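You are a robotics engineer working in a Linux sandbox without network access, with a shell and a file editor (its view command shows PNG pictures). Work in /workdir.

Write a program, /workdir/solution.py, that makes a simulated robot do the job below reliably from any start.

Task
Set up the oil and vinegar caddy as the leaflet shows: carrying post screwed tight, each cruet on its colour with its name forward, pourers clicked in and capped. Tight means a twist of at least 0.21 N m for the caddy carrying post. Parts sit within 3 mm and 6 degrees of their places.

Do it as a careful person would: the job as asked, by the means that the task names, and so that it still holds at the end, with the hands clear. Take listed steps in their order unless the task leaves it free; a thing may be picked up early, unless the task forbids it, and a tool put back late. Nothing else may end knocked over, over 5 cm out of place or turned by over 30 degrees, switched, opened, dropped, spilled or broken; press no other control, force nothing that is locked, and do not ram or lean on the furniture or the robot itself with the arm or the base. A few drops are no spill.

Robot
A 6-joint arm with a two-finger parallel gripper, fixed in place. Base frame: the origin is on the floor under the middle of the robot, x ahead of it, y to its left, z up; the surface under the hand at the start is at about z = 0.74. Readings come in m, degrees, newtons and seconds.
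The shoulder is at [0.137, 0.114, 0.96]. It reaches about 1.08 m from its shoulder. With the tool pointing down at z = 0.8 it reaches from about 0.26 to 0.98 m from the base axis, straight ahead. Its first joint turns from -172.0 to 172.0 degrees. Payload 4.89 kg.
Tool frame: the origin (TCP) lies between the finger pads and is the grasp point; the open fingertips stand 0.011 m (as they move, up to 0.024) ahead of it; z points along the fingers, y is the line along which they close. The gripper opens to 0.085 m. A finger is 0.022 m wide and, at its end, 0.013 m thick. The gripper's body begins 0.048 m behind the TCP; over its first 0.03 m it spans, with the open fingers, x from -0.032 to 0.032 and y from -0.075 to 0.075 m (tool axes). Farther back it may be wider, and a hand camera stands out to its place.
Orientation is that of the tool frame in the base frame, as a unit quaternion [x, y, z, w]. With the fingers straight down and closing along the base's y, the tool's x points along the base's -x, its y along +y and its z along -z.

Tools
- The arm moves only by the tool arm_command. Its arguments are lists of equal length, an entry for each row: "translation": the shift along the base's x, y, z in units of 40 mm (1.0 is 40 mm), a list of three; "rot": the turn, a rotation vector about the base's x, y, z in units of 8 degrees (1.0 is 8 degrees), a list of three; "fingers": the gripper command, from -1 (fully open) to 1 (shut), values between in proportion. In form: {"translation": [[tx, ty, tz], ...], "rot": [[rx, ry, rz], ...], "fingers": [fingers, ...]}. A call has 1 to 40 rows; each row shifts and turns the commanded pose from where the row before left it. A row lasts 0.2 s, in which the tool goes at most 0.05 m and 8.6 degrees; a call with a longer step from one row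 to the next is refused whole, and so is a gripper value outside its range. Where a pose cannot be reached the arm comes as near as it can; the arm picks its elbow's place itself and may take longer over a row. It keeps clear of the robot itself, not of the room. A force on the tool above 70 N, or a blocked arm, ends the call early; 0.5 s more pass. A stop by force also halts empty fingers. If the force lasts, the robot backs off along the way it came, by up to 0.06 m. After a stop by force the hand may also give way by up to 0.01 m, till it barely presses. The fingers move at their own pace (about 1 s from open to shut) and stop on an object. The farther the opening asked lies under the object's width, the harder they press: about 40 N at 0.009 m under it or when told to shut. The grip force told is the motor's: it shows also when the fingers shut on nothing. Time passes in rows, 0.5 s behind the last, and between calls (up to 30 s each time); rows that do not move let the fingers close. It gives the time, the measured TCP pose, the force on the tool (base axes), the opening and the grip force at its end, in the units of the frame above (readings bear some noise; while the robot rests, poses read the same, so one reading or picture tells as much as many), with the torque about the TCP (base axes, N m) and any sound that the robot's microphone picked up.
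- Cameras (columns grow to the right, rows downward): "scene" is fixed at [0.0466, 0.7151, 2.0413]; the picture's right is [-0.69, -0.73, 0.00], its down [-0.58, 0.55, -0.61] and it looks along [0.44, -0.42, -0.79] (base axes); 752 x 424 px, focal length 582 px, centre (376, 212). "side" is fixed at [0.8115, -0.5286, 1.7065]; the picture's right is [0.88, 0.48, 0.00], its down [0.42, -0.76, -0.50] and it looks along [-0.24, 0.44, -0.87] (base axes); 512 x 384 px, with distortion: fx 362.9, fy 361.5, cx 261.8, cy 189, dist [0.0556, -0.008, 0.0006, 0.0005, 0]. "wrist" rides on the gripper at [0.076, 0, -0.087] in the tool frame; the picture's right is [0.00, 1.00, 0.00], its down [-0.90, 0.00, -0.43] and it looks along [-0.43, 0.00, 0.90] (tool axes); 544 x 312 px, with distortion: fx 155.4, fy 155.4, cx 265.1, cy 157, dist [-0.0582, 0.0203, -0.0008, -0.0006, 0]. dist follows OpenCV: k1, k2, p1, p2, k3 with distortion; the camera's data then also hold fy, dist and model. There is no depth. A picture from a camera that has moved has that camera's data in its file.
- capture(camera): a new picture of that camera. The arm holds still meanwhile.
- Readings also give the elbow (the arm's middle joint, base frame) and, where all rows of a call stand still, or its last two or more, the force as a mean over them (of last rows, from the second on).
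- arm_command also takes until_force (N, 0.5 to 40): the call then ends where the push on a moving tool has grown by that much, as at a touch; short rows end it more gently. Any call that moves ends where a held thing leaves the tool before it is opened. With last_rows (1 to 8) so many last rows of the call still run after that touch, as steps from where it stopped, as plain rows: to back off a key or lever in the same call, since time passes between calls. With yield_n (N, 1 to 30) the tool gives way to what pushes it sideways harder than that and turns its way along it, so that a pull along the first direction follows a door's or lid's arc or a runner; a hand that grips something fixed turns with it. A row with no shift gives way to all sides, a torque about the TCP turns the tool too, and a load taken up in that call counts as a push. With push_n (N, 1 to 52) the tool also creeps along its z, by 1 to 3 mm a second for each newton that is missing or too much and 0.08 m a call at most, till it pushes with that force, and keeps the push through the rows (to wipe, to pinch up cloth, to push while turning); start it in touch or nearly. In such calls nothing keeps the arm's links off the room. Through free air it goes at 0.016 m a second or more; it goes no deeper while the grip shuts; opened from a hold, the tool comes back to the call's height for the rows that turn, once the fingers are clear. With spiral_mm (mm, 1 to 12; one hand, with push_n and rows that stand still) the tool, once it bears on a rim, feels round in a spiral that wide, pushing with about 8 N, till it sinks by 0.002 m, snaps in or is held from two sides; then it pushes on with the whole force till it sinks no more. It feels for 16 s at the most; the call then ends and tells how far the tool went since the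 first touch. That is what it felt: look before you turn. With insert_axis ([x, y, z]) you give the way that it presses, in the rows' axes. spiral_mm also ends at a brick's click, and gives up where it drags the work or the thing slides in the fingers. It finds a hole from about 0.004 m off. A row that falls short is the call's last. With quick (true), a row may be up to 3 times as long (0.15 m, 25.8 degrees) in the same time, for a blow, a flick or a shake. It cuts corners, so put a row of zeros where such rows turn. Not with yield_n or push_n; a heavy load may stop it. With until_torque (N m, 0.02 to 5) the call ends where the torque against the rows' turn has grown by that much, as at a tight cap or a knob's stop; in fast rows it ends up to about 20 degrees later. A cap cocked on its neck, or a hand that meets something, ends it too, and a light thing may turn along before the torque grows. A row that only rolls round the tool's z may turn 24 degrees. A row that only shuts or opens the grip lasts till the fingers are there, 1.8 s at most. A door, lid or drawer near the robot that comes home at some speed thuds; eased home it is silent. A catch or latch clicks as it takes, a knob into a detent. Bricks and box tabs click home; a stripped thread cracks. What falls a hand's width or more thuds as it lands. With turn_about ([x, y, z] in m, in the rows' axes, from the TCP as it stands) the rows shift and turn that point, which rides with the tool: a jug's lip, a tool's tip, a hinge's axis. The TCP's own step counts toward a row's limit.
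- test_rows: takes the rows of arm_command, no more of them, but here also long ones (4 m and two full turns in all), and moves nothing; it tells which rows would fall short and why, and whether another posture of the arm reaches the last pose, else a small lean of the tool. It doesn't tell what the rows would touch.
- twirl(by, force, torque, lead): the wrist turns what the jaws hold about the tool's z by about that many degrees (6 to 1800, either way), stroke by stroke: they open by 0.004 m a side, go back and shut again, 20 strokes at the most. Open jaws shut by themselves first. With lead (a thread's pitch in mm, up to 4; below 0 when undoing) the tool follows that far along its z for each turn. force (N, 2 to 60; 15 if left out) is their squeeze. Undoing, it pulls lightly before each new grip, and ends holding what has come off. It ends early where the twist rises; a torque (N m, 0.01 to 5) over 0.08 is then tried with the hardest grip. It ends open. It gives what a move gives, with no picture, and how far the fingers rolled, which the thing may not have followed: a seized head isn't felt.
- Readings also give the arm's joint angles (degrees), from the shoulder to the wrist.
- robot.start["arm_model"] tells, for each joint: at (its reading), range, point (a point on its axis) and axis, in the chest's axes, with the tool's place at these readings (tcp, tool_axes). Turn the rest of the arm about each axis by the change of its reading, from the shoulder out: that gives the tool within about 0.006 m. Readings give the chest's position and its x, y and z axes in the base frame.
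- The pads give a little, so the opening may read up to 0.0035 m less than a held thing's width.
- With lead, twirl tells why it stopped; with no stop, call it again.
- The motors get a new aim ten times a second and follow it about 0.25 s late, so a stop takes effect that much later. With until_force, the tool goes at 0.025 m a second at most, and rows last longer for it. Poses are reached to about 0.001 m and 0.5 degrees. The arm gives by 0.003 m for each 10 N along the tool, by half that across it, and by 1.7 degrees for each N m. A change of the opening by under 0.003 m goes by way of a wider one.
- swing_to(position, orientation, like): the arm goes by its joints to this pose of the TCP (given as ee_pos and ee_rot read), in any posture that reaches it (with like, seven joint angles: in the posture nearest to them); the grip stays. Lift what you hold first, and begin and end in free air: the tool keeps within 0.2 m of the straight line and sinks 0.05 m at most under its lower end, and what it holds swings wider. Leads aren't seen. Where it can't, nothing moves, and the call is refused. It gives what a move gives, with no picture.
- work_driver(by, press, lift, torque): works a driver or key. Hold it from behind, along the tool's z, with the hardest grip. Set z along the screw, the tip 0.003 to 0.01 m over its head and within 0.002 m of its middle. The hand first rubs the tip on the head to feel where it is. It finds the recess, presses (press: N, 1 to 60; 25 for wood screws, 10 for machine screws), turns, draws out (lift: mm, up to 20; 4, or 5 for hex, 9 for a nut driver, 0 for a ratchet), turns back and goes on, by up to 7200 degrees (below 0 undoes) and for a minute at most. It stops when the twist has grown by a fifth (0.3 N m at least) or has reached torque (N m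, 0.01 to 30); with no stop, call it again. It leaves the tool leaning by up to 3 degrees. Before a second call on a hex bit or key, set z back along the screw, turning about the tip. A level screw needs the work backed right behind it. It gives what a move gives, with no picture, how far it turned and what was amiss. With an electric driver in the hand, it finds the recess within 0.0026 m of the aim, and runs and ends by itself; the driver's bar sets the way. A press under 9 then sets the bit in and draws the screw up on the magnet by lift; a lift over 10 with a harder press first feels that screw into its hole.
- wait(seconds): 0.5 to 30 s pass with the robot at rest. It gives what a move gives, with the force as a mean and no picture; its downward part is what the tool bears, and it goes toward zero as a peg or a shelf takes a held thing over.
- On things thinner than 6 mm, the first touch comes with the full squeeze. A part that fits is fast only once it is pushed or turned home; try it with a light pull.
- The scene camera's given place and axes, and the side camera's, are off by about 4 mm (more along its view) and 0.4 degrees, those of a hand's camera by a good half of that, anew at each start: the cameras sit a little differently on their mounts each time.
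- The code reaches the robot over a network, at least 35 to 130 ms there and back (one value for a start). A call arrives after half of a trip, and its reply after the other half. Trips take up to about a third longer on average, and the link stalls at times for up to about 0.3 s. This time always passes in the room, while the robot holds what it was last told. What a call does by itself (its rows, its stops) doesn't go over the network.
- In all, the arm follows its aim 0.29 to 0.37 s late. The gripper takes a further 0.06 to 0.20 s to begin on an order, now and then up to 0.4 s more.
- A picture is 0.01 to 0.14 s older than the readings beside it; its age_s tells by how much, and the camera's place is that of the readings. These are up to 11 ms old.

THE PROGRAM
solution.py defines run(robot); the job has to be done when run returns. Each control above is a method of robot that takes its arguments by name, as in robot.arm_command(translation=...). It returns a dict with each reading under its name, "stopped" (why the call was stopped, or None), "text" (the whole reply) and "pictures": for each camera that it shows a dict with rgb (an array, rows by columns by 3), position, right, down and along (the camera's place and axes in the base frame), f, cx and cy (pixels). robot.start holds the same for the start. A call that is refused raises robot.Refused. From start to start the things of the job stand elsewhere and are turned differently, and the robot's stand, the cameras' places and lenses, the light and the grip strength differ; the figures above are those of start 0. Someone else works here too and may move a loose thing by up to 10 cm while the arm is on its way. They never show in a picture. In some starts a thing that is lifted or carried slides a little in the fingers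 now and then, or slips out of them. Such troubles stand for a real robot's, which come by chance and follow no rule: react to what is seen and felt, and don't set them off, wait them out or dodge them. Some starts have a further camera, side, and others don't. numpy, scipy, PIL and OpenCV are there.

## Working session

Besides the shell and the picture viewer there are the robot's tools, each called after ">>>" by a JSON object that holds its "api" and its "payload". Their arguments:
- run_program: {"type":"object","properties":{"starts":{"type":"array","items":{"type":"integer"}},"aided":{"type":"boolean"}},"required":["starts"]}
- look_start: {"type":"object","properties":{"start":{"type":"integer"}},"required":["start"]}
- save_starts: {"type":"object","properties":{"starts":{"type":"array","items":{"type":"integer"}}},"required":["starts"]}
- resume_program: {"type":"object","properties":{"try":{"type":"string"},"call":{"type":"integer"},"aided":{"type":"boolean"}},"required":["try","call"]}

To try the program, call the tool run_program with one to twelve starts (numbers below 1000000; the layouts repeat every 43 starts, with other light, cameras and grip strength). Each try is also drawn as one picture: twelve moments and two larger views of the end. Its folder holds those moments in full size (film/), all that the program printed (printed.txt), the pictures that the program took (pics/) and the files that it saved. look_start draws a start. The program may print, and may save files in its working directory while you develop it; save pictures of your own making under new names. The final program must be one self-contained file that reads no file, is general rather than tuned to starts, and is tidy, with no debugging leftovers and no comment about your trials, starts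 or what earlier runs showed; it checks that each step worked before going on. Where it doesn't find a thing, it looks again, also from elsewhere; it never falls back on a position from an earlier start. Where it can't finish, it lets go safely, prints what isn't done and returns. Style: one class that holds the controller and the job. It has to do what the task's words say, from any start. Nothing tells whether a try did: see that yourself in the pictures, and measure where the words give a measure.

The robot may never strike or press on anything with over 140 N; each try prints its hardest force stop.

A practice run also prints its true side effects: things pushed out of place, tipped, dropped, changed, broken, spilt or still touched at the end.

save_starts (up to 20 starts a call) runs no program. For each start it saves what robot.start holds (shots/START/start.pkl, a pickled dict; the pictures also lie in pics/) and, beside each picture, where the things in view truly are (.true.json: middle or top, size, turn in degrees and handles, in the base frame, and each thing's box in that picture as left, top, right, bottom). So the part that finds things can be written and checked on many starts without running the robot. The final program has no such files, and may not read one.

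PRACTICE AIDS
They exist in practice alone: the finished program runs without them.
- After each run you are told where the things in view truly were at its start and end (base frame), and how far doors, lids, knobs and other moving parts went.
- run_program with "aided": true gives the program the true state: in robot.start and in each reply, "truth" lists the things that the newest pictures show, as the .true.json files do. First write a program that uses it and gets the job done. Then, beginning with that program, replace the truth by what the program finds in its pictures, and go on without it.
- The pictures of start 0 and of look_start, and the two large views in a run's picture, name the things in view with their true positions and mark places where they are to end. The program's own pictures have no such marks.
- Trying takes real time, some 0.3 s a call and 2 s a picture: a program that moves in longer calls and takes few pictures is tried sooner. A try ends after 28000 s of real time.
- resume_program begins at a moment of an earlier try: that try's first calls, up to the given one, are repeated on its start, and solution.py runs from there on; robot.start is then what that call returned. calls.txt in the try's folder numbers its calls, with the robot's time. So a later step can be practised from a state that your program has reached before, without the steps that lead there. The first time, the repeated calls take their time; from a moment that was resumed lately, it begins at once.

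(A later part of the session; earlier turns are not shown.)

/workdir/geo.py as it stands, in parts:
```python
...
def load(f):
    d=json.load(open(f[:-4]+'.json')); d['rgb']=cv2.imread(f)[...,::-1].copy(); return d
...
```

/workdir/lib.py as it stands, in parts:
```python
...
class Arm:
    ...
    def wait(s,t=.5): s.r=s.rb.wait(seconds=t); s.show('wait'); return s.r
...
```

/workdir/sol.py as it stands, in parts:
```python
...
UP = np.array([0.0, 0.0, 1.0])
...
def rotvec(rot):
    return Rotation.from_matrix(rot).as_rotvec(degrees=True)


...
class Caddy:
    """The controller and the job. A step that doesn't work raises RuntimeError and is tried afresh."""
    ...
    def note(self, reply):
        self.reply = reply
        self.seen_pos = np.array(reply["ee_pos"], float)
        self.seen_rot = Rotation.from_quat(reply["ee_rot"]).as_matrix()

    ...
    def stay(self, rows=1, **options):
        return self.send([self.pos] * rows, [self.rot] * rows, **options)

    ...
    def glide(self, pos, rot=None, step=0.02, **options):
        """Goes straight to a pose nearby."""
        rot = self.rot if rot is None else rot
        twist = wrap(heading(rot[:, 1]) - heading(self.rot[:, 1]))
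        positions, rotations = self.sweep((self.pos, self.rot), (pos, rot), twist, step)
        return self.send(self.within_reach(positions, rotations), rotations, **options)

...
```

```bash
cd /workdir; cat runs/015_start0/log.txt | cut -c1-260
```

```text
[19|9] get_bearings eye [ 2.   2.2 -1. ] [-3.4 -1.5  0.2] floor 0.7395 wood [ 22.2  29.6 514.7] ['wall', 'leaflet']
[62|30] survey 16 loose, fixtures ['wall', 'leaflet', 'holder'] cpu 23
    base@[543.3 123.6 775.5] t0 L0.00 S0.00 err[-0.7  0.6 -0.5] t0 dyaw 0.4
    rail@[733.4 207.6 760. ] t0 L0.49 S0.64 err[-0.6  0.6  3. ] t0 dyaw -179.8
    cruet-green@[727.2 550.8 800.5] t0 L0.57 S0.79 err[-0.8  0.8 -0.5] t0 dyaw 105.0
    cruet-yellow@[544.2 456.2 800.5] t0 L0.86 S0.88 err[-0.8  0.2 -0.5] t0 dyaw -4.0
    cruet-blue@[646.6 506.8 800.5] t0 L0.66 S0.89 err[-0.4  0.8 -0.5] t0 dyaw -22.0
    cruet-red@[657.6 350.3 800.5] t0 L0.67 S0.83 err[-0.4  1.3 -0.5] t0 dyaw 5.0
    post@[ 773.4 -233.4  804. ] t0 L0.76 S0.89 err[-0.6  0.6  0. ] t0
    cap@[ 510.4 -248.3  754. ] t0 L0.87 S0.92 err[-0.6 -0.3  0. ] t0
    cap@[ 528. -127.  754.] t0 L0.90 S0.88 err[-1.  1.  0.] t0
    cap@[ 909.6 -321.   754. ] t0 L0.86 S0.89 err[-0.4 -0.   0. ] t0
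    cap@[688.9 -20.8 754. ] t0 L0.74 S0.91 err[-0.1  0.2  0. ] t0
    pillar@[586.2 -94.9 759.5] t0 L0.69 S0.93 err[-0.8  1.1 -0.5] t0
    pourer@[ 650.4 -341.2  763.5] t0 L0.82 S0.73 err[ 0.4 -0.2 -0.5] t0
    pillar@[ 817.3 -176.3  759.5] t0 L0.64 S0.90 err[-0.7  0.7 -0.5] t0
    pourer@[ 883.  -232.   763.5] t0 L0.75 S0.78 err[ 1.   0.  -0.5] t0
    pourer@[766.   -6.4 763.5] t0 L0.73 S0.73 err[-116.   225.6   -0.5] t0
    pourer@[ 568.8 -346.7  763.5] t0 L0.67 S0.71 err[-0.2  0.3 -0.5] t0
[66|32] inspect pillar@[586.3 -95.1 759.5] t0 L0.33 S1.00 err[-0.7  0.9 -0.5] t0
[70|33]      .  {'until_force': 6} [588.3 -95.8 776.1] F [-0.5, 0.4, 0.2] w 0.0333 
[72|33] pick pillar gap 11 tilt 0 w 18.0 F 39.7 inhand [ 1.2  0.  36.4]
[79|34]      .  {'until_force': 4} [543.6 -46.9 811.7] F [-1.0, -1.2, 0.7] w 0.018 stopped in row 8: touch
[80|34]      .  {'push_n': 10, 'spiral_mm': 4} [542.6 -45.3 797.8] F [-0.1, 0.1, 1.3] w 0.018 the tool went since the first touch: [-0.0011, 0.0018, -0.0139] | stopped in row 3: it sank and bears again, or is held from two sides
[81|34]      .  {'push_n': 10} [542.6 -45.3 797.7] F [-2.4, 1.5, 11.3] w 0.018 
[81|34] set_in ('pillar', None, -168) miss -0.2 click False base@[543.2 123.5 775.5] t0 L0.00 S0.00 err[-0.8  0.5 -0.5] t0 dyaw 0.4
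[88|36] check_seat off [0.3 0.  0.3] pillar@[541.9 -44.5 781.5] t0 L0.43 S1.00 err[-1.1  0.5 -0.5] t0
[88|36] mount ('pillar', None, -168) t 167.1 cpu 25
[92|38] inspect pillar@[ 817.1 -176.4  759.5] t0 L0.35 S0.97 err[-0.9  0.6 -0.5] t0
[96|39]      .  {'until_force': 6} [ 817.9 -177.5  771.5] F [0.8, 0.2, 0.5] w 0.0339 
[98|39] pick pillar gap 6 tilt 0 w 18.0 F 39.8 inhand [ 1.1  0.  32. ]
[105|40]      .  {'until_force': 4} [546.7 291.2 793.5] F [-0.5, -0.2, 0.2] w 0.018 stopped in row 19: touch
[106|40]      .  {'push_n': 10} [546.7 291.3 793.5] F [-1.7, -1.1, 10.2] w 0.018 
[106|40] set_in ('pillar', None, 168) miss -0.0 click False base@[543.4 123.4 775.5] t0 L0.00 S0.00 err[-0.6  0.4 -0.5] t0 dyaw 0.4
[113|42] check_seat off [-0.2  0.4  0.5] pillar@[544.9 291.8 781.5] t0 L0.30 S1.00 err[-1.1  0.8 -0.5] t0
[113|42] mount ('pillar', None, 168) t 217.3 cpu 27
[117|44] inspect rail@[733.2 207.4 759.7] t0 L0.49 S0.64 err[-0.8  0.4  2.7] t0 dyaw -179.7
[121|45]      .  {'until_force': 6} [733.7 205.7 767.8] F [-0.3, -0.3, 0.6] w 0.071 
[123|45] !! pick RuntimeError("the fingers didn't get the rail")  pick
[169|66] survey 14 loose, fixtures ['wall', 'leaflet', 'holder'] cpu 48
    base@[543.3 123.5 775.5] t0 L0.00 S0.00 err[-0.7  0.5 -0.5] t0 dyaw 0.4
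    rail@[733.2 207.5 759.9] t0 L0.50 S0.61 err[-0.8  0.5  2.9] t0 dyaw -179.8
    cruet-green@[727.4 550.9 800.5] t0 L0.61 S0.80 err[-0.6  0.9 -0.5] t0 dyaw 105.0
    cruet-yellow@[544.2 456.4 800.5] t0 L0.83 S0.90 err[-0.8  0.4 -0.5] t0 dyaw -4.0
    cruet-blue@[646.5 506.8 800.5] t0 L0.67 S0.90 err[-0.5  0.8 -0.5] t0 dyaw -22.0
    cruet-red@[657.6 350.2 800.5] t0 L0.75 S0.77 err[-0.4  1.2 -0.5] t0 dyaw 5.0
    post@[ 773.4 -233.2  804. ] t0 L0.75 S0.87 err[-0.6  0.8  0. ] t0
    cap@[ 510.4 -248.4  754. ] t0 L0.90 S0.98 err[-0.6 -0.4  0. ] t0
    cap@[ 528.  -127.3  754. ] t0 L0.86 S0.94 err[-1.   0.7  0. ] t0
    cap@[ 909.6 -321.2  754. ] t0 L0.86 S0.90 err[-0.4 -0.2  0. ] t0
    cap@[688.8 -20.6 754. ] t0 L0.64 S0.89 err[-0.2  0.4  0. ] t0
    pourer@[ 650.  -341.2  763.5] t0 L0.79 S0.73 err[ 0.  -0.2 -0.5] t0
    pourer@[ 882.9 -232.   763.5] t0 L0.68 S0.70 err[ 0.9  0.  -0.5] t0
    pourer@[765.6  -6.6 763.5] t0 L0.65 S0.71 err[-116.4  225.4   -0.5] t0
    pourer@[ 568.7 -346.8  763.5] t0 L0.54 S0.65 err[-0.3  0.2 -0.5] t0
[173|68] inspect rail@[733.  207.4 760. ] t0 L0.50 S0.61 err[-1.   0.4  3. ] t0 dyaw -179.7
[177|69]      .  {'until_force': 6} [734.1 205.  768.7] F [-0.1, 0.6, 0.7] w 0.0711 
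[179|69] pick rail gap 12 tilt 0 w 57.8 F 38.9 inhand [-2.4  0.  12.4]
[186|70]      .  {'until_force': 4} [544.8 117.7 826.8] F [0.3, 0.5, 0.3] w 0.0578 stopped in row 3: touch
[187|70]      .  {'push_n': 10, 'spiral_mm': 4} [543.8 120.2 809. ] F [-0.1, -0.3, 0.0] w 0.0578 the tool went since the first touch: [-0.001, 0.0022, -0.0178] | stopped in row 3: it sank and bears again, or is held from two sides
[188|70]      .  {'push_n': 10, 'spiral_mm': 4} [541.9 121.2 808.5] F [-4.1, -0.1, 9.7] w 0.0578 the tool went since the first touch: [-0.0019, 0.0013, -0.0003]
[189|70]      .  {'push_n': 10} [542.  121.2 808.5] F [-3.8, 0.2, 9.3] w 0.0578 
[189|70] set_in ('rail', None, 0) miss 2.6 click False base@[543.1 123.2 775.5] t0 L0.00 S0.00 err[-0.9  0.2 -0.5] t0 dyaw 0.3
[196|72] check_seat off [-1.   1.1  1.2] rail@[542.1 124.3 797. ] t0 L0.50 S0.56 err[ 0.1  1.3 -1. ] t0 dyaw -179.9
[196|72] mount ('rail', None, 0) t 390.7 cpu 49
[200|74] inspect post@[ 773.4 -233.   804. ] t0 L0.41 S0.86 err[-0.6  1.   0. ] t0
[204|75]      .  {'until_force': 6} [ 773.7 -232.4  859.5] F [-0.2, -0.1, -0.3] w 0.0462 
[206|75] pick post gap 12 tilt 0 w 30.1 F 39.8 inhand [  0.1   0.  120.1]
[213|76]      .  {'until_force': 4} [544.3 122.6 931.5] F [0.6, 0.0, -0.6] w 0.0295 stopped in row 6: touch
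[214|76]      .  {'push_n': 8, 'spiral_mm': 4} [541.9 124.7 924.2] F [0.0, -0.6, 1.1] w 0.0295 the tool went since the first touch: [-0.0027, 0.0022, -0.0073] | stopped in row 3: it sank and bears again, or is held from two sides
[214|76] set_in ('post', None, 0) miss -0.7 click False base@[542.4 123.  775.5] t0 L0.00 S0.00 err[ 0.4 -1.  -0.5] t0 dyaw 0.4
[215|76]      . twirl {'by': 1800, 'force': 15, 'torque': 0.32, 'lead': 1.0} [542.3 124.8 922.9] F [-0.5, -0.8, 0.5] w 0.044 fingers rolled: 1050.0 | strokes: 7
[216|76]      . twirl {'by': 1800, 'force': 15, 'torque': 0.32, 'lead': 1.0} [542.  124.6 922.4] F [0.6, 0.6, -0.7] w 0.044 fingers rolled: 408.0 | strokes: 5 | stopped: the twist at the wrist rose to the torque asked for
[219|76]      .  {'until_torque': 0.32} [542.1 124.6 922.5] F [0.5, 0.7, 0.1] w 0.0295 stopped in row 3: the torque grew by the amount asked
[224|76] twist_taken -0.070
[225|76]      . twirl {'by': 1800, 'force': 15, 'torque': 0.32, 'lead': 1.0} [542.  124.5 922.6] F [0.0, 1.1, -0.4] w 0.044 fingers rolled: 0.0 | strokes: 2 | stopped: the twist at the wrist rose to the torque asked for
[228|76]      .  {'until_torque': 0.32} [542.  124.5 922.6] F [-0.5, 0.0, 0.7] w 0.0296 stopped in row 3: the torque grew by the amount asked
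[233|76] twist_taken -0.113
[234|76]      . twirl {'by': 1800, 'force': 15, 'torque': 0.32, 'lead': 1.0} [542.  124.5 922.5] F [-0.5, -0.3, -0.3] w 0.0439 fingers rolled: 0.0 | strokes: 2 | stopped: the twist at the wrist rose to the torque asked for
[237|76]      .  {'until_torque': 0.32} [542.  124.5 922.6] F [0.5, 0.5, 0.2] w 0.0294 stopped in row 3: the torque grew by the amount asked
[242|76] twist_taken -0.095
[242|76] !! mount RuntimeError("the post doesn't get tight")  screw_tight
[288|97] survey 13 loose, fixtures ['wall', 'leaflet', 'holder'] cpu 78
    base@[542.1 123.8 775.5] t0 L0.00 S0.00 err[ 0.1 -1.2 -0.5] t0 dyaw 0.3
    cruet-green@[727.3 550.9 800.5] t0 L0.59 S0.81 err[-0.7  0.9 -0.5] t0 dyaw 105.0
    cruet-yellow@[544.2 456.3 800.5] t0 L0.84 S0.90 err[-0.8  0.3 -0.5] t0 dyaw -4.0
    cruet-blue@[646.4 506.8 800.5] t0 L0.61 S0.90 err[-0.6  0.8 -0.5] t0 dyaw -22.0
    cruet-red@[657.4 350.1 800.5] t0 L0.76 S0.83 err[-0.6  1.1 -0.5] t0 dyaw 5.0
    post@[553.  179.7 796.2] t103 L0.40 S0.44 err[ 11.   54.7 -69.8] t0
    cap@[ 510.3 -248.4  754. ] t0 L0.89 S0.97 err[-0.7 -0.4  0. ] t0
    cap@[ 909.7 -321.2  754. ] t0 L0.91 S0.95 err[-0.3 -0.2  0. ] t0
    cap@[ 528.  -127.3  754. ] t0 L0.87 S0.89 err[-1.   0.7  0. ] t0
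    cap@[688.9 -20.7 754. ] t0 L0.67 S0.90 err[-0.1  0.3  0. ] t0
    pourer@[ 650.2 -341.2  763.5] t0 L0.79 S0.73 err[ 0.2 -0.2 -0.5] t0
    pourer@[ 883.  -232.2  763.5] t0 L0.72 S0.72 err[ 1.  -0.2 -0.5] t0
    pourer@[765.9  -6.5 763.5] t0 L0.69 S0.72 err[-116.1  225.5   -0.5] t0
    pourer@[ 568.9 -346.9  763.5] t0 L0.60 S0.71 err[-0.1  0.1 -0.5] t0
[294|100] !! inspect RuntimeError("the post isn't where it was")  inspect
[340|121] survey 12 loose, fixtures ['wall', 'leaflet', 'holder'] cpu 104
    base@[543.5  48.  775.5] t0 L0.00 S0.00 err[-0.5 -1.  -0.5] t0 dyaw -0.5
    cruet-green@[727.3 550.9 800.5] t0 L0.62 S0.76 err[-0.7  0.9 -0.5] t0 dyaw 105.0
    cruet-yellow@[544.1 456.3 800.5] t0 L0.86 S0.90 err[-0.9  0.3 -0.5] t0 dyaw -4.0
    cruet-blue@[646.4 506.8 800.5] t0 L0.55 S0.89 err[-0.6  0.8 -0.5] t0 dyaw -22.0
    cruet-red@[657.4 350.1 800.5] t0 L0.67 S0.78 err[-0.6  1.1 -0.5] t0 dyaw 5.0
    post@[553.8  -1.9 792.4] t109 L0.37 S0.49 err[  9.8 -50.9 -73.6] t0
    cap@[ 510.2 -248.2  754. ] t0 L0.90 S0.97 err[-0.8 -0.2  0. ] t0
    cap@[ 909.8 -320.9  754. ] t0 L0.85 S0.94 err[-0.2  0.1  0. ] t0
    pourer@[ 650.5 -341.2  763.5] t0 L0.83 S0.83 err[ 0.5 -0.2 -0.5] t0
    cap@[689.  -20.8 754. ] t0 L0.66 S0.93 err[0.  0.2 0. ] t0
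    pourer@[ 569.  -346.9  763.5] t0 L0.71 S0.81 err[-0.   0.1 -0.5] t0
    pourer@[ 883.1 -232.   763.5] t0 L0.72 S0.74 err[ 1.1  0.  -0.5] t0
    pourer@[766.   -6.4 763.5] t0 L0.70 S0.74 err[-116.   225.6   -0.5] t0
[346|124] !! inspect RuntimeError("the post isn't where it was")  inspect
[392|145] survey 11 loose, fixtures ['wall', 'leaflet', 'holder'] cpu 126
    base@[544.  -42.3 775.5] t0 L0.00 S0.00 err[-0.  -1.3 -0.5] t0 dyaw 0.4
    cruet-green@[727.4 550.9 800.5] t0 L0.64 S0.78 err[-0.6  0.9 -0.5] t0 dyaw 105.0
    cruet-yellow@[544.2 456.7 800.5] t0 L0.84 S0.86 err[-0.8  0.7 -0.5] t0 dyaw -4.0
    cruet-blue@[646.6 507.  800.5] t0 L0.56 S0.90 err[-0.4  1.  -0.5] t0 dyaw -22.0
    cruet-red@[657.4 350.1 800.5] t0 L0.68 S0.84 err[-0.6  1.1 -0.5] t0 dyaw 5.0
    cap@[ 909.7 -320.8  754. ] t0 L0.87 S0.92 err[-0.3  0.2  0. ] t0
    cap@[689.  -20.6 754. ] t0 L0.77 S0.93 err[-0.   0.4  0. ] t0
    pourer@[ 650.3 -341.   763.5] t0 L0.86 S0.79 err[ 0.3 -0.  -0.5] t0
    pourer@[766.   -6.7 763.5] t0 L0.69 S0.83 err[-116.   225.3   -0.5] t0
    pourer@[ 568.8 -346.4  763.5] t0 L0.69 S0.82 err[-0.2  0.6 -0.5] t0
    pourer@[ 883.  -232.   763.5] t0 L0.75 S0.75 err[ 1.   0.  -0.5] t0
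    cap@[ 510.1 -247.9  754. ] t0 L0.27 S0.85 err[-0.9  0.1  0. ] t0
[392|145] !! mount RuntimeError('no post is to be seen')  fetch
[438|166] survey 12 loose, fixtures ['wall', 'leaflet', 'holder'] cpu 150
    base@[544.1 -42.5 775.5] t0 L0.00 S0.00 err[ 0.1 -1.5 -0.5] t0 dyaw 0.5
    cruet-green@[727.3 550.8 800.5] t0 L0.56 S0.80 err[-0.7  0.8 -0.5] t0 dyaw 105.0
    cruet-yellow@[544.  456.1 800.5] t0 L0.85 S0.90 err[-1.   0.1 -0.5] t0 dyaw -4.0
    cruet-blue@[646.5 506.7 800.5] t0 L0.64 S0.91 err[-0.5  0.7 -0.5] t0 dyaw -22.0
    cruet-red@[657.3 350.  800.5] t0 L0.76 S0.80 err[-0.7  1.  -0.5] t0 dyaw 5.0
    post@[555.3  12.6 793.2] t106 L0.40 S0.48 err[ 11.3  53.6 -72.8] t0
    cap@[ 909.6 -321.1  754. ] t0 L0.92 S0.97 err[-0.4 -0.1  0. ] t0
    cap@[688.9 -20.7 754. ] t0 L0.66 S0.93 err[-0.1  0.3  0. ] t0
    pourer@[ 650.2 -341.2  763.5] t0 L0.79 S0.76 err[ 0.2 -0.2 -0.5] t0
    pourer@[ 882.8 -232.   763.5] t0 L0.76 S0.70 err[ 0.8  0.  -0.5] t0
    pourer@[765.8  -6.5 763.5] t0 L0.66 S0.68 err[-116.2  225.5   -0.5] t0
    pourer@[ 568.7 -346.9  763.5] t0 L0.63 S0.69 err[-0.3  0.1 -0.5] t0
    cap@[ 510.  -248.2  754. ] t0 L0.31 S0.94 err[-1.  -0.2  0. ] t0
[444|169] !! inspect RuntimeError("the post isn't where it was")  inspect
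[490|190] survey 13 loose, fixtures ['wall', 'leaflet', 'holder'] cpu 173
    base@[543.5  51.4 775.5] t0 L0.00 S0.00 err[ 0.5 -0.6 -0.5] t0 dyaw 0.3
    cruet-green@[727.3 550.9 800.5] t0 L0.58 S0.77 err[-0.7  0.9 -0.5] t0 dyaw 105.0
    cruet-yellow@[544.3 456.3 800.5] t0 L0.86 S0.89 err[-0.7  0.3 -0.5] t0 dyaw -4.0
    cruet-blue@[646.5 506.8 800.5] t0 L0.59 S0.87 err[-0.5  0.8 -0.5] t0 dyaw -22.0
    cruet-red@[657.3 350.2 800.5] t0 L0.69 S0.83 err[-0.7  1.2 -0.5] t0 dyaw 5.0
    post@[554.6 106.8 793.1] t105 L0.35 S0.52 err[ 11.6  54.8 -72.9] t0
    cap@[ 525.5 -233.8  754. ] t0 L0.92 S0.92 err[-0.5  0.2  0. ] t0
    cap@[ 909.6 -320.8  754. ] t0 L0.89 S0.91 err[-0.4  0.2  0. ] t0
    pourer@[ 650.2 -341.1  763.5] t0 L0.85 S0.83 err[ 0.2 -0.1 -0.5] t0
    cap@[688.8 -20.8 754. ] t0 L0.74 S0.92 err[-0.2  0.2  0. ] t0
    pourer@[765.9  -6.4 763.5] t0 L0.75 S0.74 err[-116.1  225.6   -0.5] t0
    pourer@[ 883.  -231.9  763.5] t0 L0.74 S0.72 err[ 1.   0.1 -0.5] t0
    pourer@[ 568.9 -346.7  763.5] t0 L0.65 S0.78 err[-0.1  0.3 -0.5] t0
    cap@[ 516.7 -241.6  762.1] t72 L0.36 S0.43 err[5.7 6.4 8.1] t0
[490|190] end cpu 173.444731076
```

View /workdir/runs/015_start0/film.png

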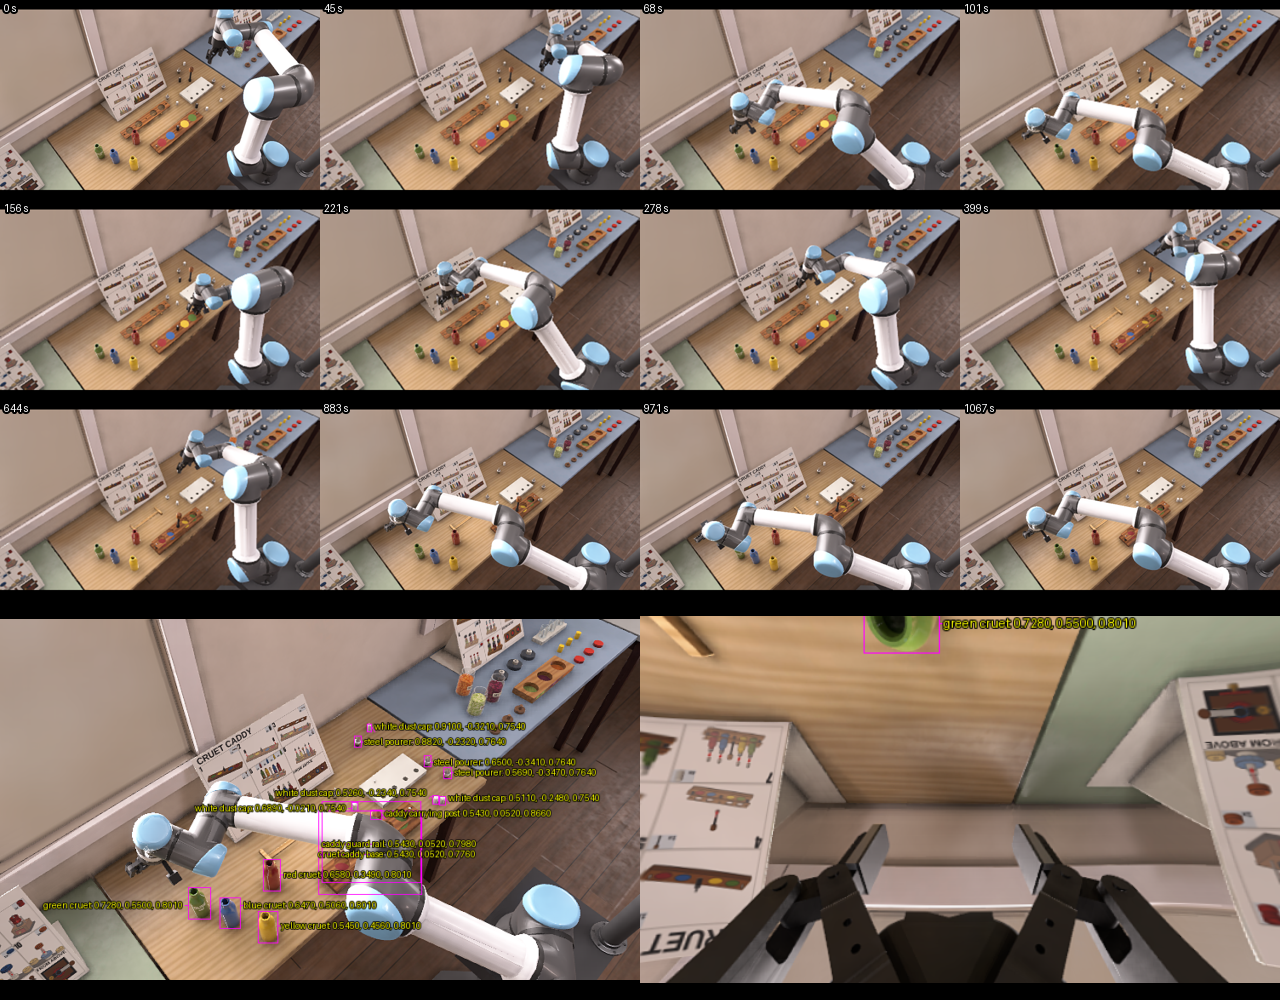

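```bash
cd /workdir && ls runs/015_start0 | head; sed -n 66,76p runs/015_start0/calls.txt | cut -c1-400; python - <<'E'
import json
T=json.load(open('shots/0/'+[f for f in __import__('os').listdir('shots/0') if f.endswith('true.json')][0])) if any(f.endswith('true.json') for f in __import__('os').listdir('shots/0')) else None
import glob
f=glob.glob('shots/0/**/*scene.true.json',recursive=True)[0]
for t in json.load(open(f)): print({k:v for k,v in t.items() if k!='box'})
E
```

```text
calls.txt
film
film.png
log.txt
pics
printed.txt
shots.pk
solution.py
66 124.9 s capture
67 129.6 s arm_command
68 129.7 s capture
69 130.8 s arm_command
70 134.6 s arm_command
71 136.1 s arm_command
72 137.2 s arm_command
73 138.8 s arm_command
74 140.1 s arm_command
75 143.7 s arm_command
76 143.9 s captureTraceback (most recent call last):
  File "<stdin>", line 5, in <module>
AttributeError: 'str' object has no attribute 'items'
```

```bash
cd /workdir && ls runs; grep -h "commanded" runs/01[0-4]*/*.txt | head -8 | cut -c1-500
```

```text
003_start0
004_start4
005_start0
006_start0
006_start12
006_start16
006_start2
006_start5
006_start9
007_start0
008_start0
009_start0
010_start0
011_start0
012_start0
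013_start0
014_start0
015_start0
```

```bash
cd /workdir && python - <<'E'
import json,glob
f=glob.glob('shots/0/**/*scene.true.json',recursive=True)[0]
d=json.load(open(f)); print(d.keys() if isinstance(d,dict) else '')
for k,v in d.items():
    if isinstance(v,list):
        seen=set()
        for t in v:
            n=t['name'].split()[-1]
            if n not in seen: seen.add(n); print({k:v for k,v in t.items() if k!='box'})
    else: print(k,v)
E
ls runs/012_start0 runs/013_start0; sed -n 1,30p runs/012_start0/printed.txt | cut -c1-330; grep -n "def go" -A25 lib.py | head -60
```

```text
dict_keys(['time_s', 'things'])
time_s 0.0
{'name': 'cruet caddy base', 'centre': [0.544, 0.123, 0.776], 'size': [0.37, 0.082, 0.072], 'yaw': 89.0, 'tilt': 0, 'foot_top_z': [0.74, 0.812]}
{'name': 'black caddy pillar', 'centre': [0.587, -0.096, 0.76], 'size': [0.018, 0.018, 0.04], 'yaw': -129.0, 'tilt': 0, 'foot_top_z': [0.74, 0.78]}
{'name': 'caddy guard rail', 'centre': [0.734, 0.207, 0.757], 'size': [0.36, 0.058, 0.007], 'yaw': -91.0, 'tilt': 0, 'foot_top_z': [0.754, 0.761]}
{'name': 'green cruet', 'centre': [0.728, 0.55, 0.801], 'size': [0.044, 0.044, 0.122], 'yaw': -105.0, 'tilt': 0, 'foot_top_z': [0.74, 0.862]}
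{'name': 'white dust cap', 'centre': [0.529, -0.128, 0.754], 'size': [0.016, 0.016, 0.029], 'yaw': -2.0, 'tilt': 0, 'foot_top_z': [0.74, 0.769]}
{'name': 'caddy carrying post', 'centre': [0.774, -0.234, 0.804], 'size': [0.03, 0.03, 0.129], 'yaw': 161.0, 'tilt': 0, 'foot_top_z': [0.74, 0.869]}
{'name': 'steel pourer', 'centre': [0.569, -0.347, 0.764], 'size': [0.024, 0.024, 0.048], 'yaw': -150.0, 'tilt': 0, 'foot_top_z': [0.74, 0.788]}
runs/012_start0:
calls.txt
film
film.png
log.txt
pics
printed.txt
shots.pkl
solution.py

runs/013_start0:
calls.txt
film
film.png
log.txt
pics
printed.txt
shots.pkl
solution.py
```

```bash
cd /workdir && grep -h "commanded" runs/01[0-4]*/log.txt | head -5 | cut -c1-600; cat lib.py | head -70 | cut -c1-200; sed -n 1,40p runs/013_start0/log.txt | cut -c1-250
```

```text
import numpy as np, time, pickle
from scipy.spatial.transform import Rotation as Rot
D=Rot.from_quat([0,1,0,0])
def ori(yaw,pitch=0): return Rot.from_euler('z',yaw,degrees=True)*Rot.from_euler('y',-pitch,degrees=True)*D
CAM=np.array([.076,0,-.087])
class Arm:
    def __init__(s,robot):
        s.rb=robot; s.r=robot.start; s.f=-1 if s.r['finger_force']<5 else 1; s.sync(); s.log=open('log.txt','w'); s.shots=[]
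    def P(s,*a): print(*a,file=s.log,flush=True)
    def pose(s): return np.array(s.r['ee_pos']),Rot.from_quat(s.r['ee_rot'])
    def sync(s): s.p,s.R=s.pose()
    def show(s,tag):
        r=s.r;p,R=s.pose()
        extra=[l for l in r['text'].split('\n') if l.split(':')[0] not in('time','ee_pos','ee_rot','force','wrist_torque','gripper_width','finger_force','joint angles','elbow','chest position','chest 
        s.P(tag,'t',r['time'],r['ee_pos'],'e',np.round((p-s.p)*1000,1),np.round((R*s.R.inv()).as_rotvec(degrees=True),2),'F',r['force'],'T',r['wrist_torque'],'w',r['gripper_width'],r['finger_force'],'
    def move(s,p=None,R=None,f=None,v=.035,w=7,rest=1,tag='move',**kw):
        p=s.p if p is None else np.array(p,float); R=s.R if R is None else R
        if f is not None: s.f=f
        d=p-s.p; o=(R*s.R.inv()).as_rotvec(degrees=True)
        n=min(int(max(np.linalg.norm(d)/v,np.linalg.norm(o)/w))+1,40-rest)
        s.r=s.rb.arm_command(translation=[list(d/n/.04)]*n+[[0,0,0]]*rest,rot=[list(o/n/8)]*n+[[0,0,0]]*rest,fingers=[s.f]*(n+rest),**kw)
        s.p,s.R=p,R; s.show(tag)
        if s.r['stopped'] or 'push_n' in kw or 'yield_n' in kw: s.sync()
        return s.r
    def by(s,d,**kw): return s.move(s.p+np.array(d),**kw)
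    def fix(s,p,n=2):
        for i in range(n):
            e=np.array(p)-s.pose()[0]
            if np.linalg.norm(e)<.0002: break
            s.by(e,tag='fix')
    def grip(s,width): return s.move(f=float(np.clip(1-2*width/.085,-1,1)),tag='grip',rest=1)
    def wait(s,t=.5): s.r=s.rb.wait(seconds=t); s.show('wait'); return s.r
    def call(s,name,**kw): s.r=getattr(s.rb,name)(**kw); s.show(name); s.sync(); return s.r
    def shot(s,tag='',cam='wrist'):
        r=s.rb.capture(camera=cam); c=dict(r['pictures'][cam]); c['tag']=tag; c['ee_pos']=s.r['ee_pos']; c['ee_rot']=s.r['ee_rot']; c['truth']=r.get('truth'); c['w']=s.r['gripper_width']
        s.shots.append(c); pickle.dump(s.shots,open('shots.pkl','wb')); return r
    def cam_at(s,c,yaw,pitch,**kw):
        R=ori(yaw,pitch); return s.move(np.array(c)-R.apply(CAM),R,**kw)
over t 2.0 [0.5709, -0.3458, 0.9971] e [ 2.6  1.  -2.9] [0.11 0.   0.  ] F [1.1, 0.1, -0.4] T [0.05, 0.02, 0.01] w 0.0407 0.0 
near t 4.1 [0.5666, -0.347, 0.7845] e [-1.7 -0.2 -2. ] [0. 0. 0.] F [-0.2, -0.2, -0.6] T [0.04, 0.01, -0.02] w 0.0407 0.1 
creep t 5.8 [0.5676, -0.3471, 0.7777] e [-0.7 -0.3 -0.8] [0. 0. 0.] F [0.1, 0.4, 0.5] T [0.0, 0.0, -0.01] w 0.0407 0.2 
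grip t 7.5 [0.5675, -0.3471, 0.7777] e [-0.8 -0.3 -0.8] [0. 0. 0.] F [-0.6, 0.0, 0.1] T [0.0, -0.02, 0.0] w 0.0236 40.6 mean force: [-0.04, -0.07, 0.1]
wait t 8.5 [0.5675, -0.3471, 0.7777] e [-0.8 -0.3 -0.8] [0. 0. 0.] F [0.2, 0.4, 0.0] T [-0.03, -0.04, -0.02] w 0.0236 40.2 mean force: [-0.13, 0.25, 0.25]
inhand [-0.0008  0.      0.0377]
move t 9.8 [0.5675, -0.3487, 0.8276] e [-0.8 -1.9 -0.9] [0. 0. 0.] F [0.2, 0.3, -0.1] T [0.04, -0.02, 0.01] w 0.0236 40.1 
up t 11.5 [0.5653, -0.3466, 0.9992] e [-3.   0.2 -0.8] [0. 0. 0.] F [-0.1, -0.6, 0.1] T [0.05, 0.01, -0.03] w 0.0236 39.9 
over t 16.8 [0.5439, 0.4563, 1.0] e [-0.4  0.1  0. ] [0. 0. 0.] F [-0.5, -0.4, -0.2] T [0.0, -0.04, -0.02] w 0.0236 39.9 
near t 18.1 [0.5425, 0.4579, 0.9119] e [-1.   1.7  0.2] [0. 0. 0.] F [-0.2, -0.2, -1.1] T [0.0, 0.06, 0.01] w 0.0236 40.3 
creep t 19.8 [0.5437, 0.4558, 0.9039] e [ 0.2 -0.4  0.2] [0. 0. 0.] F [-0.1, 0.2, -0.3] T [-0.01, 0.04, -0.01] w 0.0236 39.9 
step t 21.1 [0.5437, 0.4556, 0.9018] e [ 0.2 -0.6  0.1] [0. 0. 0.] F [-0.6, -0.3, -0.8] T [-0.01, 0.01, -0.02] w 0.0236 39.7 mean force: [0.04, 0.2, -0.2]
step t 22.4 [0.5438, 0.4556, 0.8994] e [ 0.3 -0.6 -0.3] [0. 0. 0.] F [-0.5, -0.1, -0.5] T [-0.01, -0.03, 0.0] w 0.0236 39.9 mean force: [-0.57, 0.01, -0.24]
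step t 23.7 [0.5436, 0.4558, 0.8987] e [ 0.1 -0.4  1. ] [0. 0. 0.] F [0.5, 0.2, 0.1] T [-0.02, 0.01, 0.02] w 0.0236 39.6 mean force: [-0.09, 0.06, -0.26]
step t 25.0 [0.5443, 0.4561, 0.8959] e [ 0.8 -0.1  0.2] [0. 0. 0.] F [0.6, -0.1, 0.4] T [0.0, 0.02, 0.0] w 0.0236 39.0 mean force: [-0.09, 0.37, -0.04]
step t 26.2 [0.544, 0.456, 0.8947] e [ 0.5 -0.2  0.5] [0. 0. 0.] F [-0.2, 0.6, -0.8] T [0.01, -0.01, -0.03] w 0.0236 40.1 mean force: [-0.01, 0.15, 0.04]
step t 27.5 [0.544, 0.4563, 0.8928] e [0.5 0.1 0.1] [0. 0. 0.] F [-0.4, -0.5, -0.1] T [-0.02, 0.01, -0.05] w 0.0236 39.8 mean force: [-0.01, -0.06, 0.06]
step t 28.8 [0.544, 0.4559, 0.8908] e [ 0.5 -0.3 -0.4] [0. 0. 0.] F [-0.3, 0.0, -1.5] T [0.06, 0.01, -0.01] w 0.0236 39.7 mean force: [-0.25, 0.05, -0.12]
step t 30.1 [0.5434, 0.4566, 0.8895] e [-0.1  0.4 -0.2] [0. 0. 0.] F [0.0, -0.7, -0.8] T [0.01, 0.01, -0.03] w 0.0236 39.7 mean force: [0.11, -0.01, -0.34]
step t 31.4 [0.5435, 0.4567, 0.8885] e [-0.   0.5  0.3] [0. 0. 0.] F [1.0, -0.7, 0.2] T [-0.02, 0.01, -0.04] w 0.0236 39.5 mean force: [0.36, -0.05, 0.05]
step t 32.6 [0.5439, 0.4572, 0.8871] e [0.4 1.  0.4] [0. 0. 0.] F [-0.5, 0.3, 1.0] T [-0.03, 0.03, 0.03] w 0.0236 39.7 mean force: [-0.33, -0.78, 1.39]
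step t 33.9 [0.5444, 0.4566, 0.8858] e [0.9 0.4 0.6] [0.11 0.11 0.  ] F [-1.4, -0.2, 2.8] T [0.02, 0.05, 0.0] w 0.0236 40.4 mean force: [-0.77, 0.16, 2.75] | heard: snap
step t 35.2 [0.5443, 0.4568, 0.8858] e [0.8 0.6 2.1] [0.   0.11 0.  ] F [-1.6, 0.0, 4.8] T [-0.03, 0.03, 0.03] w 0.0236 39.7 mean force: [-1.01, -0.17, 4.63]
step t 36.4 [0.5442, 0.4569, 0.8857] e [0.7 0.7 3.5] [0. 0. 0.] F [-1.8, -0.1, 9.1] T [-0.07, 0.04, 0.02] w 0.0236 39.9 mean force: [-1.63, -0.31, 9.09]
foot [0.545  0.4569 0.848 ]
    yellow cruet [0.546, 0.457, 0.801] 4.0 0 [0.74, 0.862]
[{'name': 'steel pourer', 'centre': [0.546, 0.457, 0.872], 'size': [0.024, 0.024, 0.048], 'yaw': -150.0, 'tilt': 0, 'foot_top_z': [0.848, 0.896]}]
pull t 37.8 [0.5442, 0.4569, 0.8857] e [0.7 0.7 1.5] [0. 0. 0.] F [-1.0, -0.4, 5.2] T [-0.03, 0.04, -0.04] w 0.0236 40.2 mean force: [-1.05, -0.07, 5.31]
pull t 39.2 [0.5442, 0.4562, 0.8859] e [ 0.7  0.  -0.3] [0. 0. 0.] F [-0.8, 0.2, 0.3] T [0.01, -0.06, -0.01] w 0.0236 39.9 mean force: [-0.34, 0.65, 0.74]
pull t 40.5 [0.544, 0.4561, 0.8866] e [ 0.5 -0.1 -1.6] [0. 0. 0.] F [-0.1, 0.0, -1.2] T [-0.01, 0.01, 0.0] w 0.0236 40.0 mean force: [0.1, 0.5, -1.45]
pull t 41.8 [0.5435, 0.4555, 0.8891] e [-0.  -0.7 -1.1] [0. 0. 0.] F [-0.2, 0.0, -2.0] T [0.01, 0.0, 0.02] w 0.0236 39.8 mean force: [0.21, -0.22, -1.31]
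[{'name': 'steel pourer', 'centre': [0.545, 0.455, 0.875], 'size': [0.024, 0.024, 0.048], 'yaw': -150.0, 'tilt': 0, 'foot_top_z': [0.851, 0.899]}]
    yellow cruet [0.545, 0.455, 0.804] 4.0 0 [0.743, 0.865]
back t 44.4 [0.5443, 0.4565, 0.8858] e [ 0.8  0.3 10.6] [0. 0. 0.] F [-0.1, -0.1, 0.2] T [-0.02, 0.0, 0.04] w 0.0236 40.4 stopped in row 9: the force on the tool changed by as much as was asked
grip t 45.9 [0.5443, 0.4565, 0.8858] e [0. 0. 0.] [0. 0. 0.] F [0.9, 0.4, 0.7] T [0.02, -0.01, 0.02] w 0.0402 0.1 mean force: [0.05, -0.13, 0.08]
move t 47.1 [0.5455, 0.457, 0.9471] e [1.2 0.5 1.3] [ 0.   -0.11  0.  ] F [0.0, 0.3, 0.0] T [-0.02, 0.03, -0.01] w 0.0402 0.0 
up t 48.3 [0.5451, 0.4572, 1.0017] e [0.8 0.7 1.7] [ 0.11 -0.11  0.  ] F [-0.3, 0.5, 0.5] T [0.01, 0.0, 0.03] w 0.0402 0.1 
over t 52.4 [0.5298, -0.1267, 0.9981] e [ 1.5  1.1 -1.9] [ 0.23 -0.11  0.  ] F [0.9, 0.0, 0.5] T [0.02, 0.0, -0.02] w 0.0322 0.1 
near t 54.5 [0.5289, -0.1281, 0.781] e [ 0.6 -0.3  1. ] [0.11 0.   0.  ] F [0.0, -0.1, -0.7] T [-0.03, -0.01, 0.0] w 0.0322 0.1 
creep t 56.2 [0.5284, -0.1287, 0.7718] e [ 0.1 -0.9 -0.2] [ 0.11 -0.11  0.  ] F [0.0, 0.4, -0.1] T [0.0, 0.01, 0.01] w 0.0322 0.0 
```

```bash
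cd /workdir && cat sol.py > solution.py && cat >> solution.py <<'E'

def run(robot):
    np.set_printoptions(precision=1,suppress=True,linewidth=250)
    c=Caddy(robot); log=open('log.txt','w')
    def sh(t): print(t,(c.seen_pos-c.pos)*1e3,rotvec(c.seen_rot@c.rot.T),c.reply['time'],c.reply['stopped'],file=log,flush=True)
    p=c.pos.copy()
    for i in range(5):
        c.glide(p-0.1*UP,step=.03); sh('fast')
        c.stay(); sh(' stay')
        c.glide(p-0.12*UP,step=.002,until_force=6); sh(' uf')
        c.glide(p-0.13*UP,step=.002); sh(' slow')
        c.glide(p-0.135*UP,step=.001); sh(' slow1')
        c.glide(p,step=.03); sh('fast')
        c.glide(p-0.02*UP,step=.002); sh(' slow')
        c.glide(p-0.025*UP,step=.001); sh(' slow1')
        if i==2: robot.capture(camera='wrist'); c.glide(p-0.03*UP,step=.001); sh(' after capture')
    print(c.reply['text'],file=log)
    c.glide(p,step=.03); sh('fast')
    r=robot.capture(camera='wrist'); print(r['text'],file=log)
    c.glide(p-0.02*UP,step=.002); sh(' slow')
    c.glide(p-0.025*UP,step=.001); sh(' slow1')
    c.glide(p-.1*UP,step=.03); sh('fast')
    c.note(robot.wait(seconds=.5)); sh('wait')
    c.glide(p-0.12*UP,step=.002); sh(' slow')
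    c.glide(p-0.125*UP,step=.001); sh(' slow1')
E
```

```text
(no output)
```

>>> {"api": "run_program", "payload": {"starts": [0], "aided": true}}

```text
start 0: the program ran to its end; ended at 90 s after 50 calls; force stops 0; side effects: none; picture: runs/016_start0/film.png
truly, at the start (base frame, m): cruet caddy base middle [0.544, 0.123, 0.776], turned 89.0 degrees; black caddy pillar middle [0.587, -0.096, 0.76], turned -129.0 degrees; black caddy pillar middle [0.818, -0.177, 0.76], turned -151.0 degrees; caddy guard rail middle [0.734, 0.207, 0.757], turned -91.0 degrees; green cruet middle [0.728, 0.55, 0.801], turned -105.0 degrees; white dust cap middle [0.529, -0.128, 0.754], turned -2.0 degrees; yellow cruet middle [0.545, 0.456, 0.801], turned 4.0 degrees; white dust cap middle [0.91, -0.321, 0.754], turned -85.0 degrees; blue cruet middle [0.647, 0.506, 0.801], turned 22.0 degrees; white dust cap middle [0.511, -0.248, 0.754], turned -173.0 degrees; red cruet middle [0.658, 0.349, 0.801], turned -5.0 degrees; white dust cap middle [0.689, -0.021, 0.754], turned 61.0 degrees; caddy carrying post middle [0.774, -0.234, 0.804], turned 161.0 degrees; steel pourer middle [0.569, -0.347, 0.764], turned -150.0 degrees; steel pourer middle [0.882, -0.232, 0.764], turned 109.0 degrees; steel pourer middle [0.65, -0.341, 0.764], turned -171.0 degrees
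truly, at the end (base frame, m): cruet caddy base middle [0.544, 0.123, 0.776], turned 89.0 degrees; black caddy pillar middle [0.587, -0.096, 0.76], turned -129.0 degrees; black caddy pillar middle [0.818, -0.177, 0.76], turned -151.0 degrees; caddy guard rail middle [0.734, 0.207, 0.757], turned -91.0 degrees; green cruet middle [0.728, 0.55, 0.801], turned -105.0 degrees; white dust cap middle [0.529, -0.128, 0.754], turned -2.0 degrees; yellow cruet middle [0.545, 0.456, 0.801], turned 4.0 degrees; white dust cap middle [0.91, -0.321, 0.754], turned -85.0 degrees; blue cruet middle [0.647, 0.506, 0.801], turned 22.0 degrees; white dust cap middle [0.511, -0.248, 0.754], turned -173.0 degrees; red cruet middle [0.658, 0.349, 0.801], turned -5.0 degrees; white dust cap middle [0.689, -0.021, 0.754], turned 61.0 degrees; caddy carrying post middle [0.774, -0.234, 0.804], turned 161.0 degrees; steel pourer middle [0.569, -0.347, 0.764], turned -150.0 degrees; steel pourer middle [0.882, -0.232, 0.764], turned 109.0 degrees; steel pourer middle [0.65, -0.341, 0.764], turned -171.0 degrees
```

```bash
cd /workdir && cat runs/016_start0/log.txt | cut -c1-220
```

```text
fast [ 1.3 -1.6 -0.8] [0. 0. 0.] 1.5 None
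 stay [ 1.2 -1.5 -0.5] [0. 0. 0.] 2.4 None
 uf [ 0.  -0.9  0.3] [0. 0. 0.] 5.3 None
 slow [-0.5 -0.5  0.3] [0. 0. 0.] 7.1 None
 slow1 [-0.4 -0.2 -0.8] [0. 0. 0.] 9.0 None
fast [-2.3 -0.2 -0.7] [0. 0. 0.] 10.7 None
 slow [ 0.  -1.6  0.3] [0. 0. 0.] 13.6 None
 slow1 [-0.4  0.3  0.4] [0. 0. 0.] 15.2 None
fast [0.1 1.4 1. ] [0. 0. 0.] 16.5 None
 stay [0.1 1.6 1.2] [0. 0. 0.] 17.4 None
 uf [-0.7  0.9 -0. ] [0. 0. 0.] 20.3 None
 slow [-0.1  0.5  0.5] [0. 0. 0.] 22.2 None
 slow1 [-0.1 -0.6  0.3] [0. 0. 0.] 24.0 None
fast [-4.  -1.7  1.4] [ 0.  -0.1  0. ] 25.7 None
 slow [-0.9 -1.3  1.5] [0.  0.  0.1] 28.6 None
 slow1 [ 0.  -0.5  1.8] [0. 0. 0.] 30.3 None
fast [ 0.1  1.1 -0.1] [0. 0. 0.] 31.5 None
 stay [0.  1.1 0.1] [0. 0. 0.] 32.4 None
 uf [-0.6 -1.2  1.6] [0. 0. 0.] 35.3 None
 slow [0.1 0.  0.5] [0. 0. 0.] 37.1 None
 slow1 [-1.  -0.6  1.9] [0. 0. 0.] 39.0 None
fast [-1.3 -0.5  2.9] [0. 0. 0.] 40.9 None
 slow [-0.1 -0.3  0.9] [0. 0. 0.] 43.7 None
 slow1 [-0.2 -0.4  2.1] [0. 0. 0.] 45.4 None
 after capture [-0.1 -0.2  0.7] [0. 0. 0.] 47.3 None
fast [-0.6  0.   1.9] [0. 0. 0.] 48.6 None
 stay [-0.5  0.1  1.9] [0. 0. 0.] 49.5 None
 uf [ 0.1 -0.1  2.1] [0. 0. 0.] 52.4 None
 slow [ 0.4 -0.4  1.6] [0. 0. 0.] 54.3 None
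 slow1 [-0.6 -1.   1.2] [0. 0. 0.] 56.2 None
fast [-0.9  0.9  2.2] [ 0.  -0.1  0. ] 57.9 None
 slow [-0.9  0.8  1.7] [0. 0. 0.] 60.8 None
 slow1 [-0.9 -0.7  1.7] [0. 0. 0.] 62.4 None
fast [-1.4  1.2  2.5] [0. 0. 0.] 63.7 None
 stay [-1.5  1.2  2.7] [0. 0. 0.] 64.6 None
 uf [-0.4 -0.3  1.8] [0. 0. 0.] 67.5 None
 slow [ 0.1 -0.5  1.5] [0. 0. 0.] 69.4 None
 slow1 [ 0.  -0.2  2.2] [0. 0. 0.] 71.2 None
fast [ 0.8 -0.6  3.4] [0. 0. 0.] 72.9 None
 slow [ 0.  -1.2  2.4] [0. 0. 0.] 75.8 None
 slow1 [-0.3 -0.7  2.1] [0. 0. 0.] 77.5 None
time: 77.5
ee_pos: [0.595, -0.2002, 1.0729]
ee_rot: [0.0, 1.0, 0.0, 0.0]
force: [1.1, 0.4, 0.1]
wrist_torque: [0.02, -0.01, -0.01]
gripper_width: 0.085
finger_force: 0.1
joint angles: [-34.1, 9.3, 0.0, 90.2, 99.5, 90.0, -34.1]
elbow: [0.1216, -0.0339, 1.3776]
joints allow a turn about the tool's z of: [210.0, -140.0]
chest position: [-0.0001, -0.0, 0.9601]
chest axes: [[1.0, 0.0, 0.0], [0.0, 1.0, 0.0], [0.0, 0.0, 1.0]]
fast [-0.6  1.1  1.6] [0. 0. 0.] 78.3 None
taken
 slow [-0.4 -0.3  2.2] [0. 0. 0.] 81.3 None
 slow1 [-1.3 -0.6  2.4] [0. 0. 0.] 83.0 None
fast [-1.2  1.   3.2] [0. 0. 0.] 84.3 None
wait [-1.2  0.9  3.4] [0. 0. 0.] 85.3 None
 slow [-0.9 -0.1  2.7] [0. 0. 0.] 88.3 None
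 slow1 [-0.6  0.1  3.5] [0. 0. 0.] 90.2 None
```

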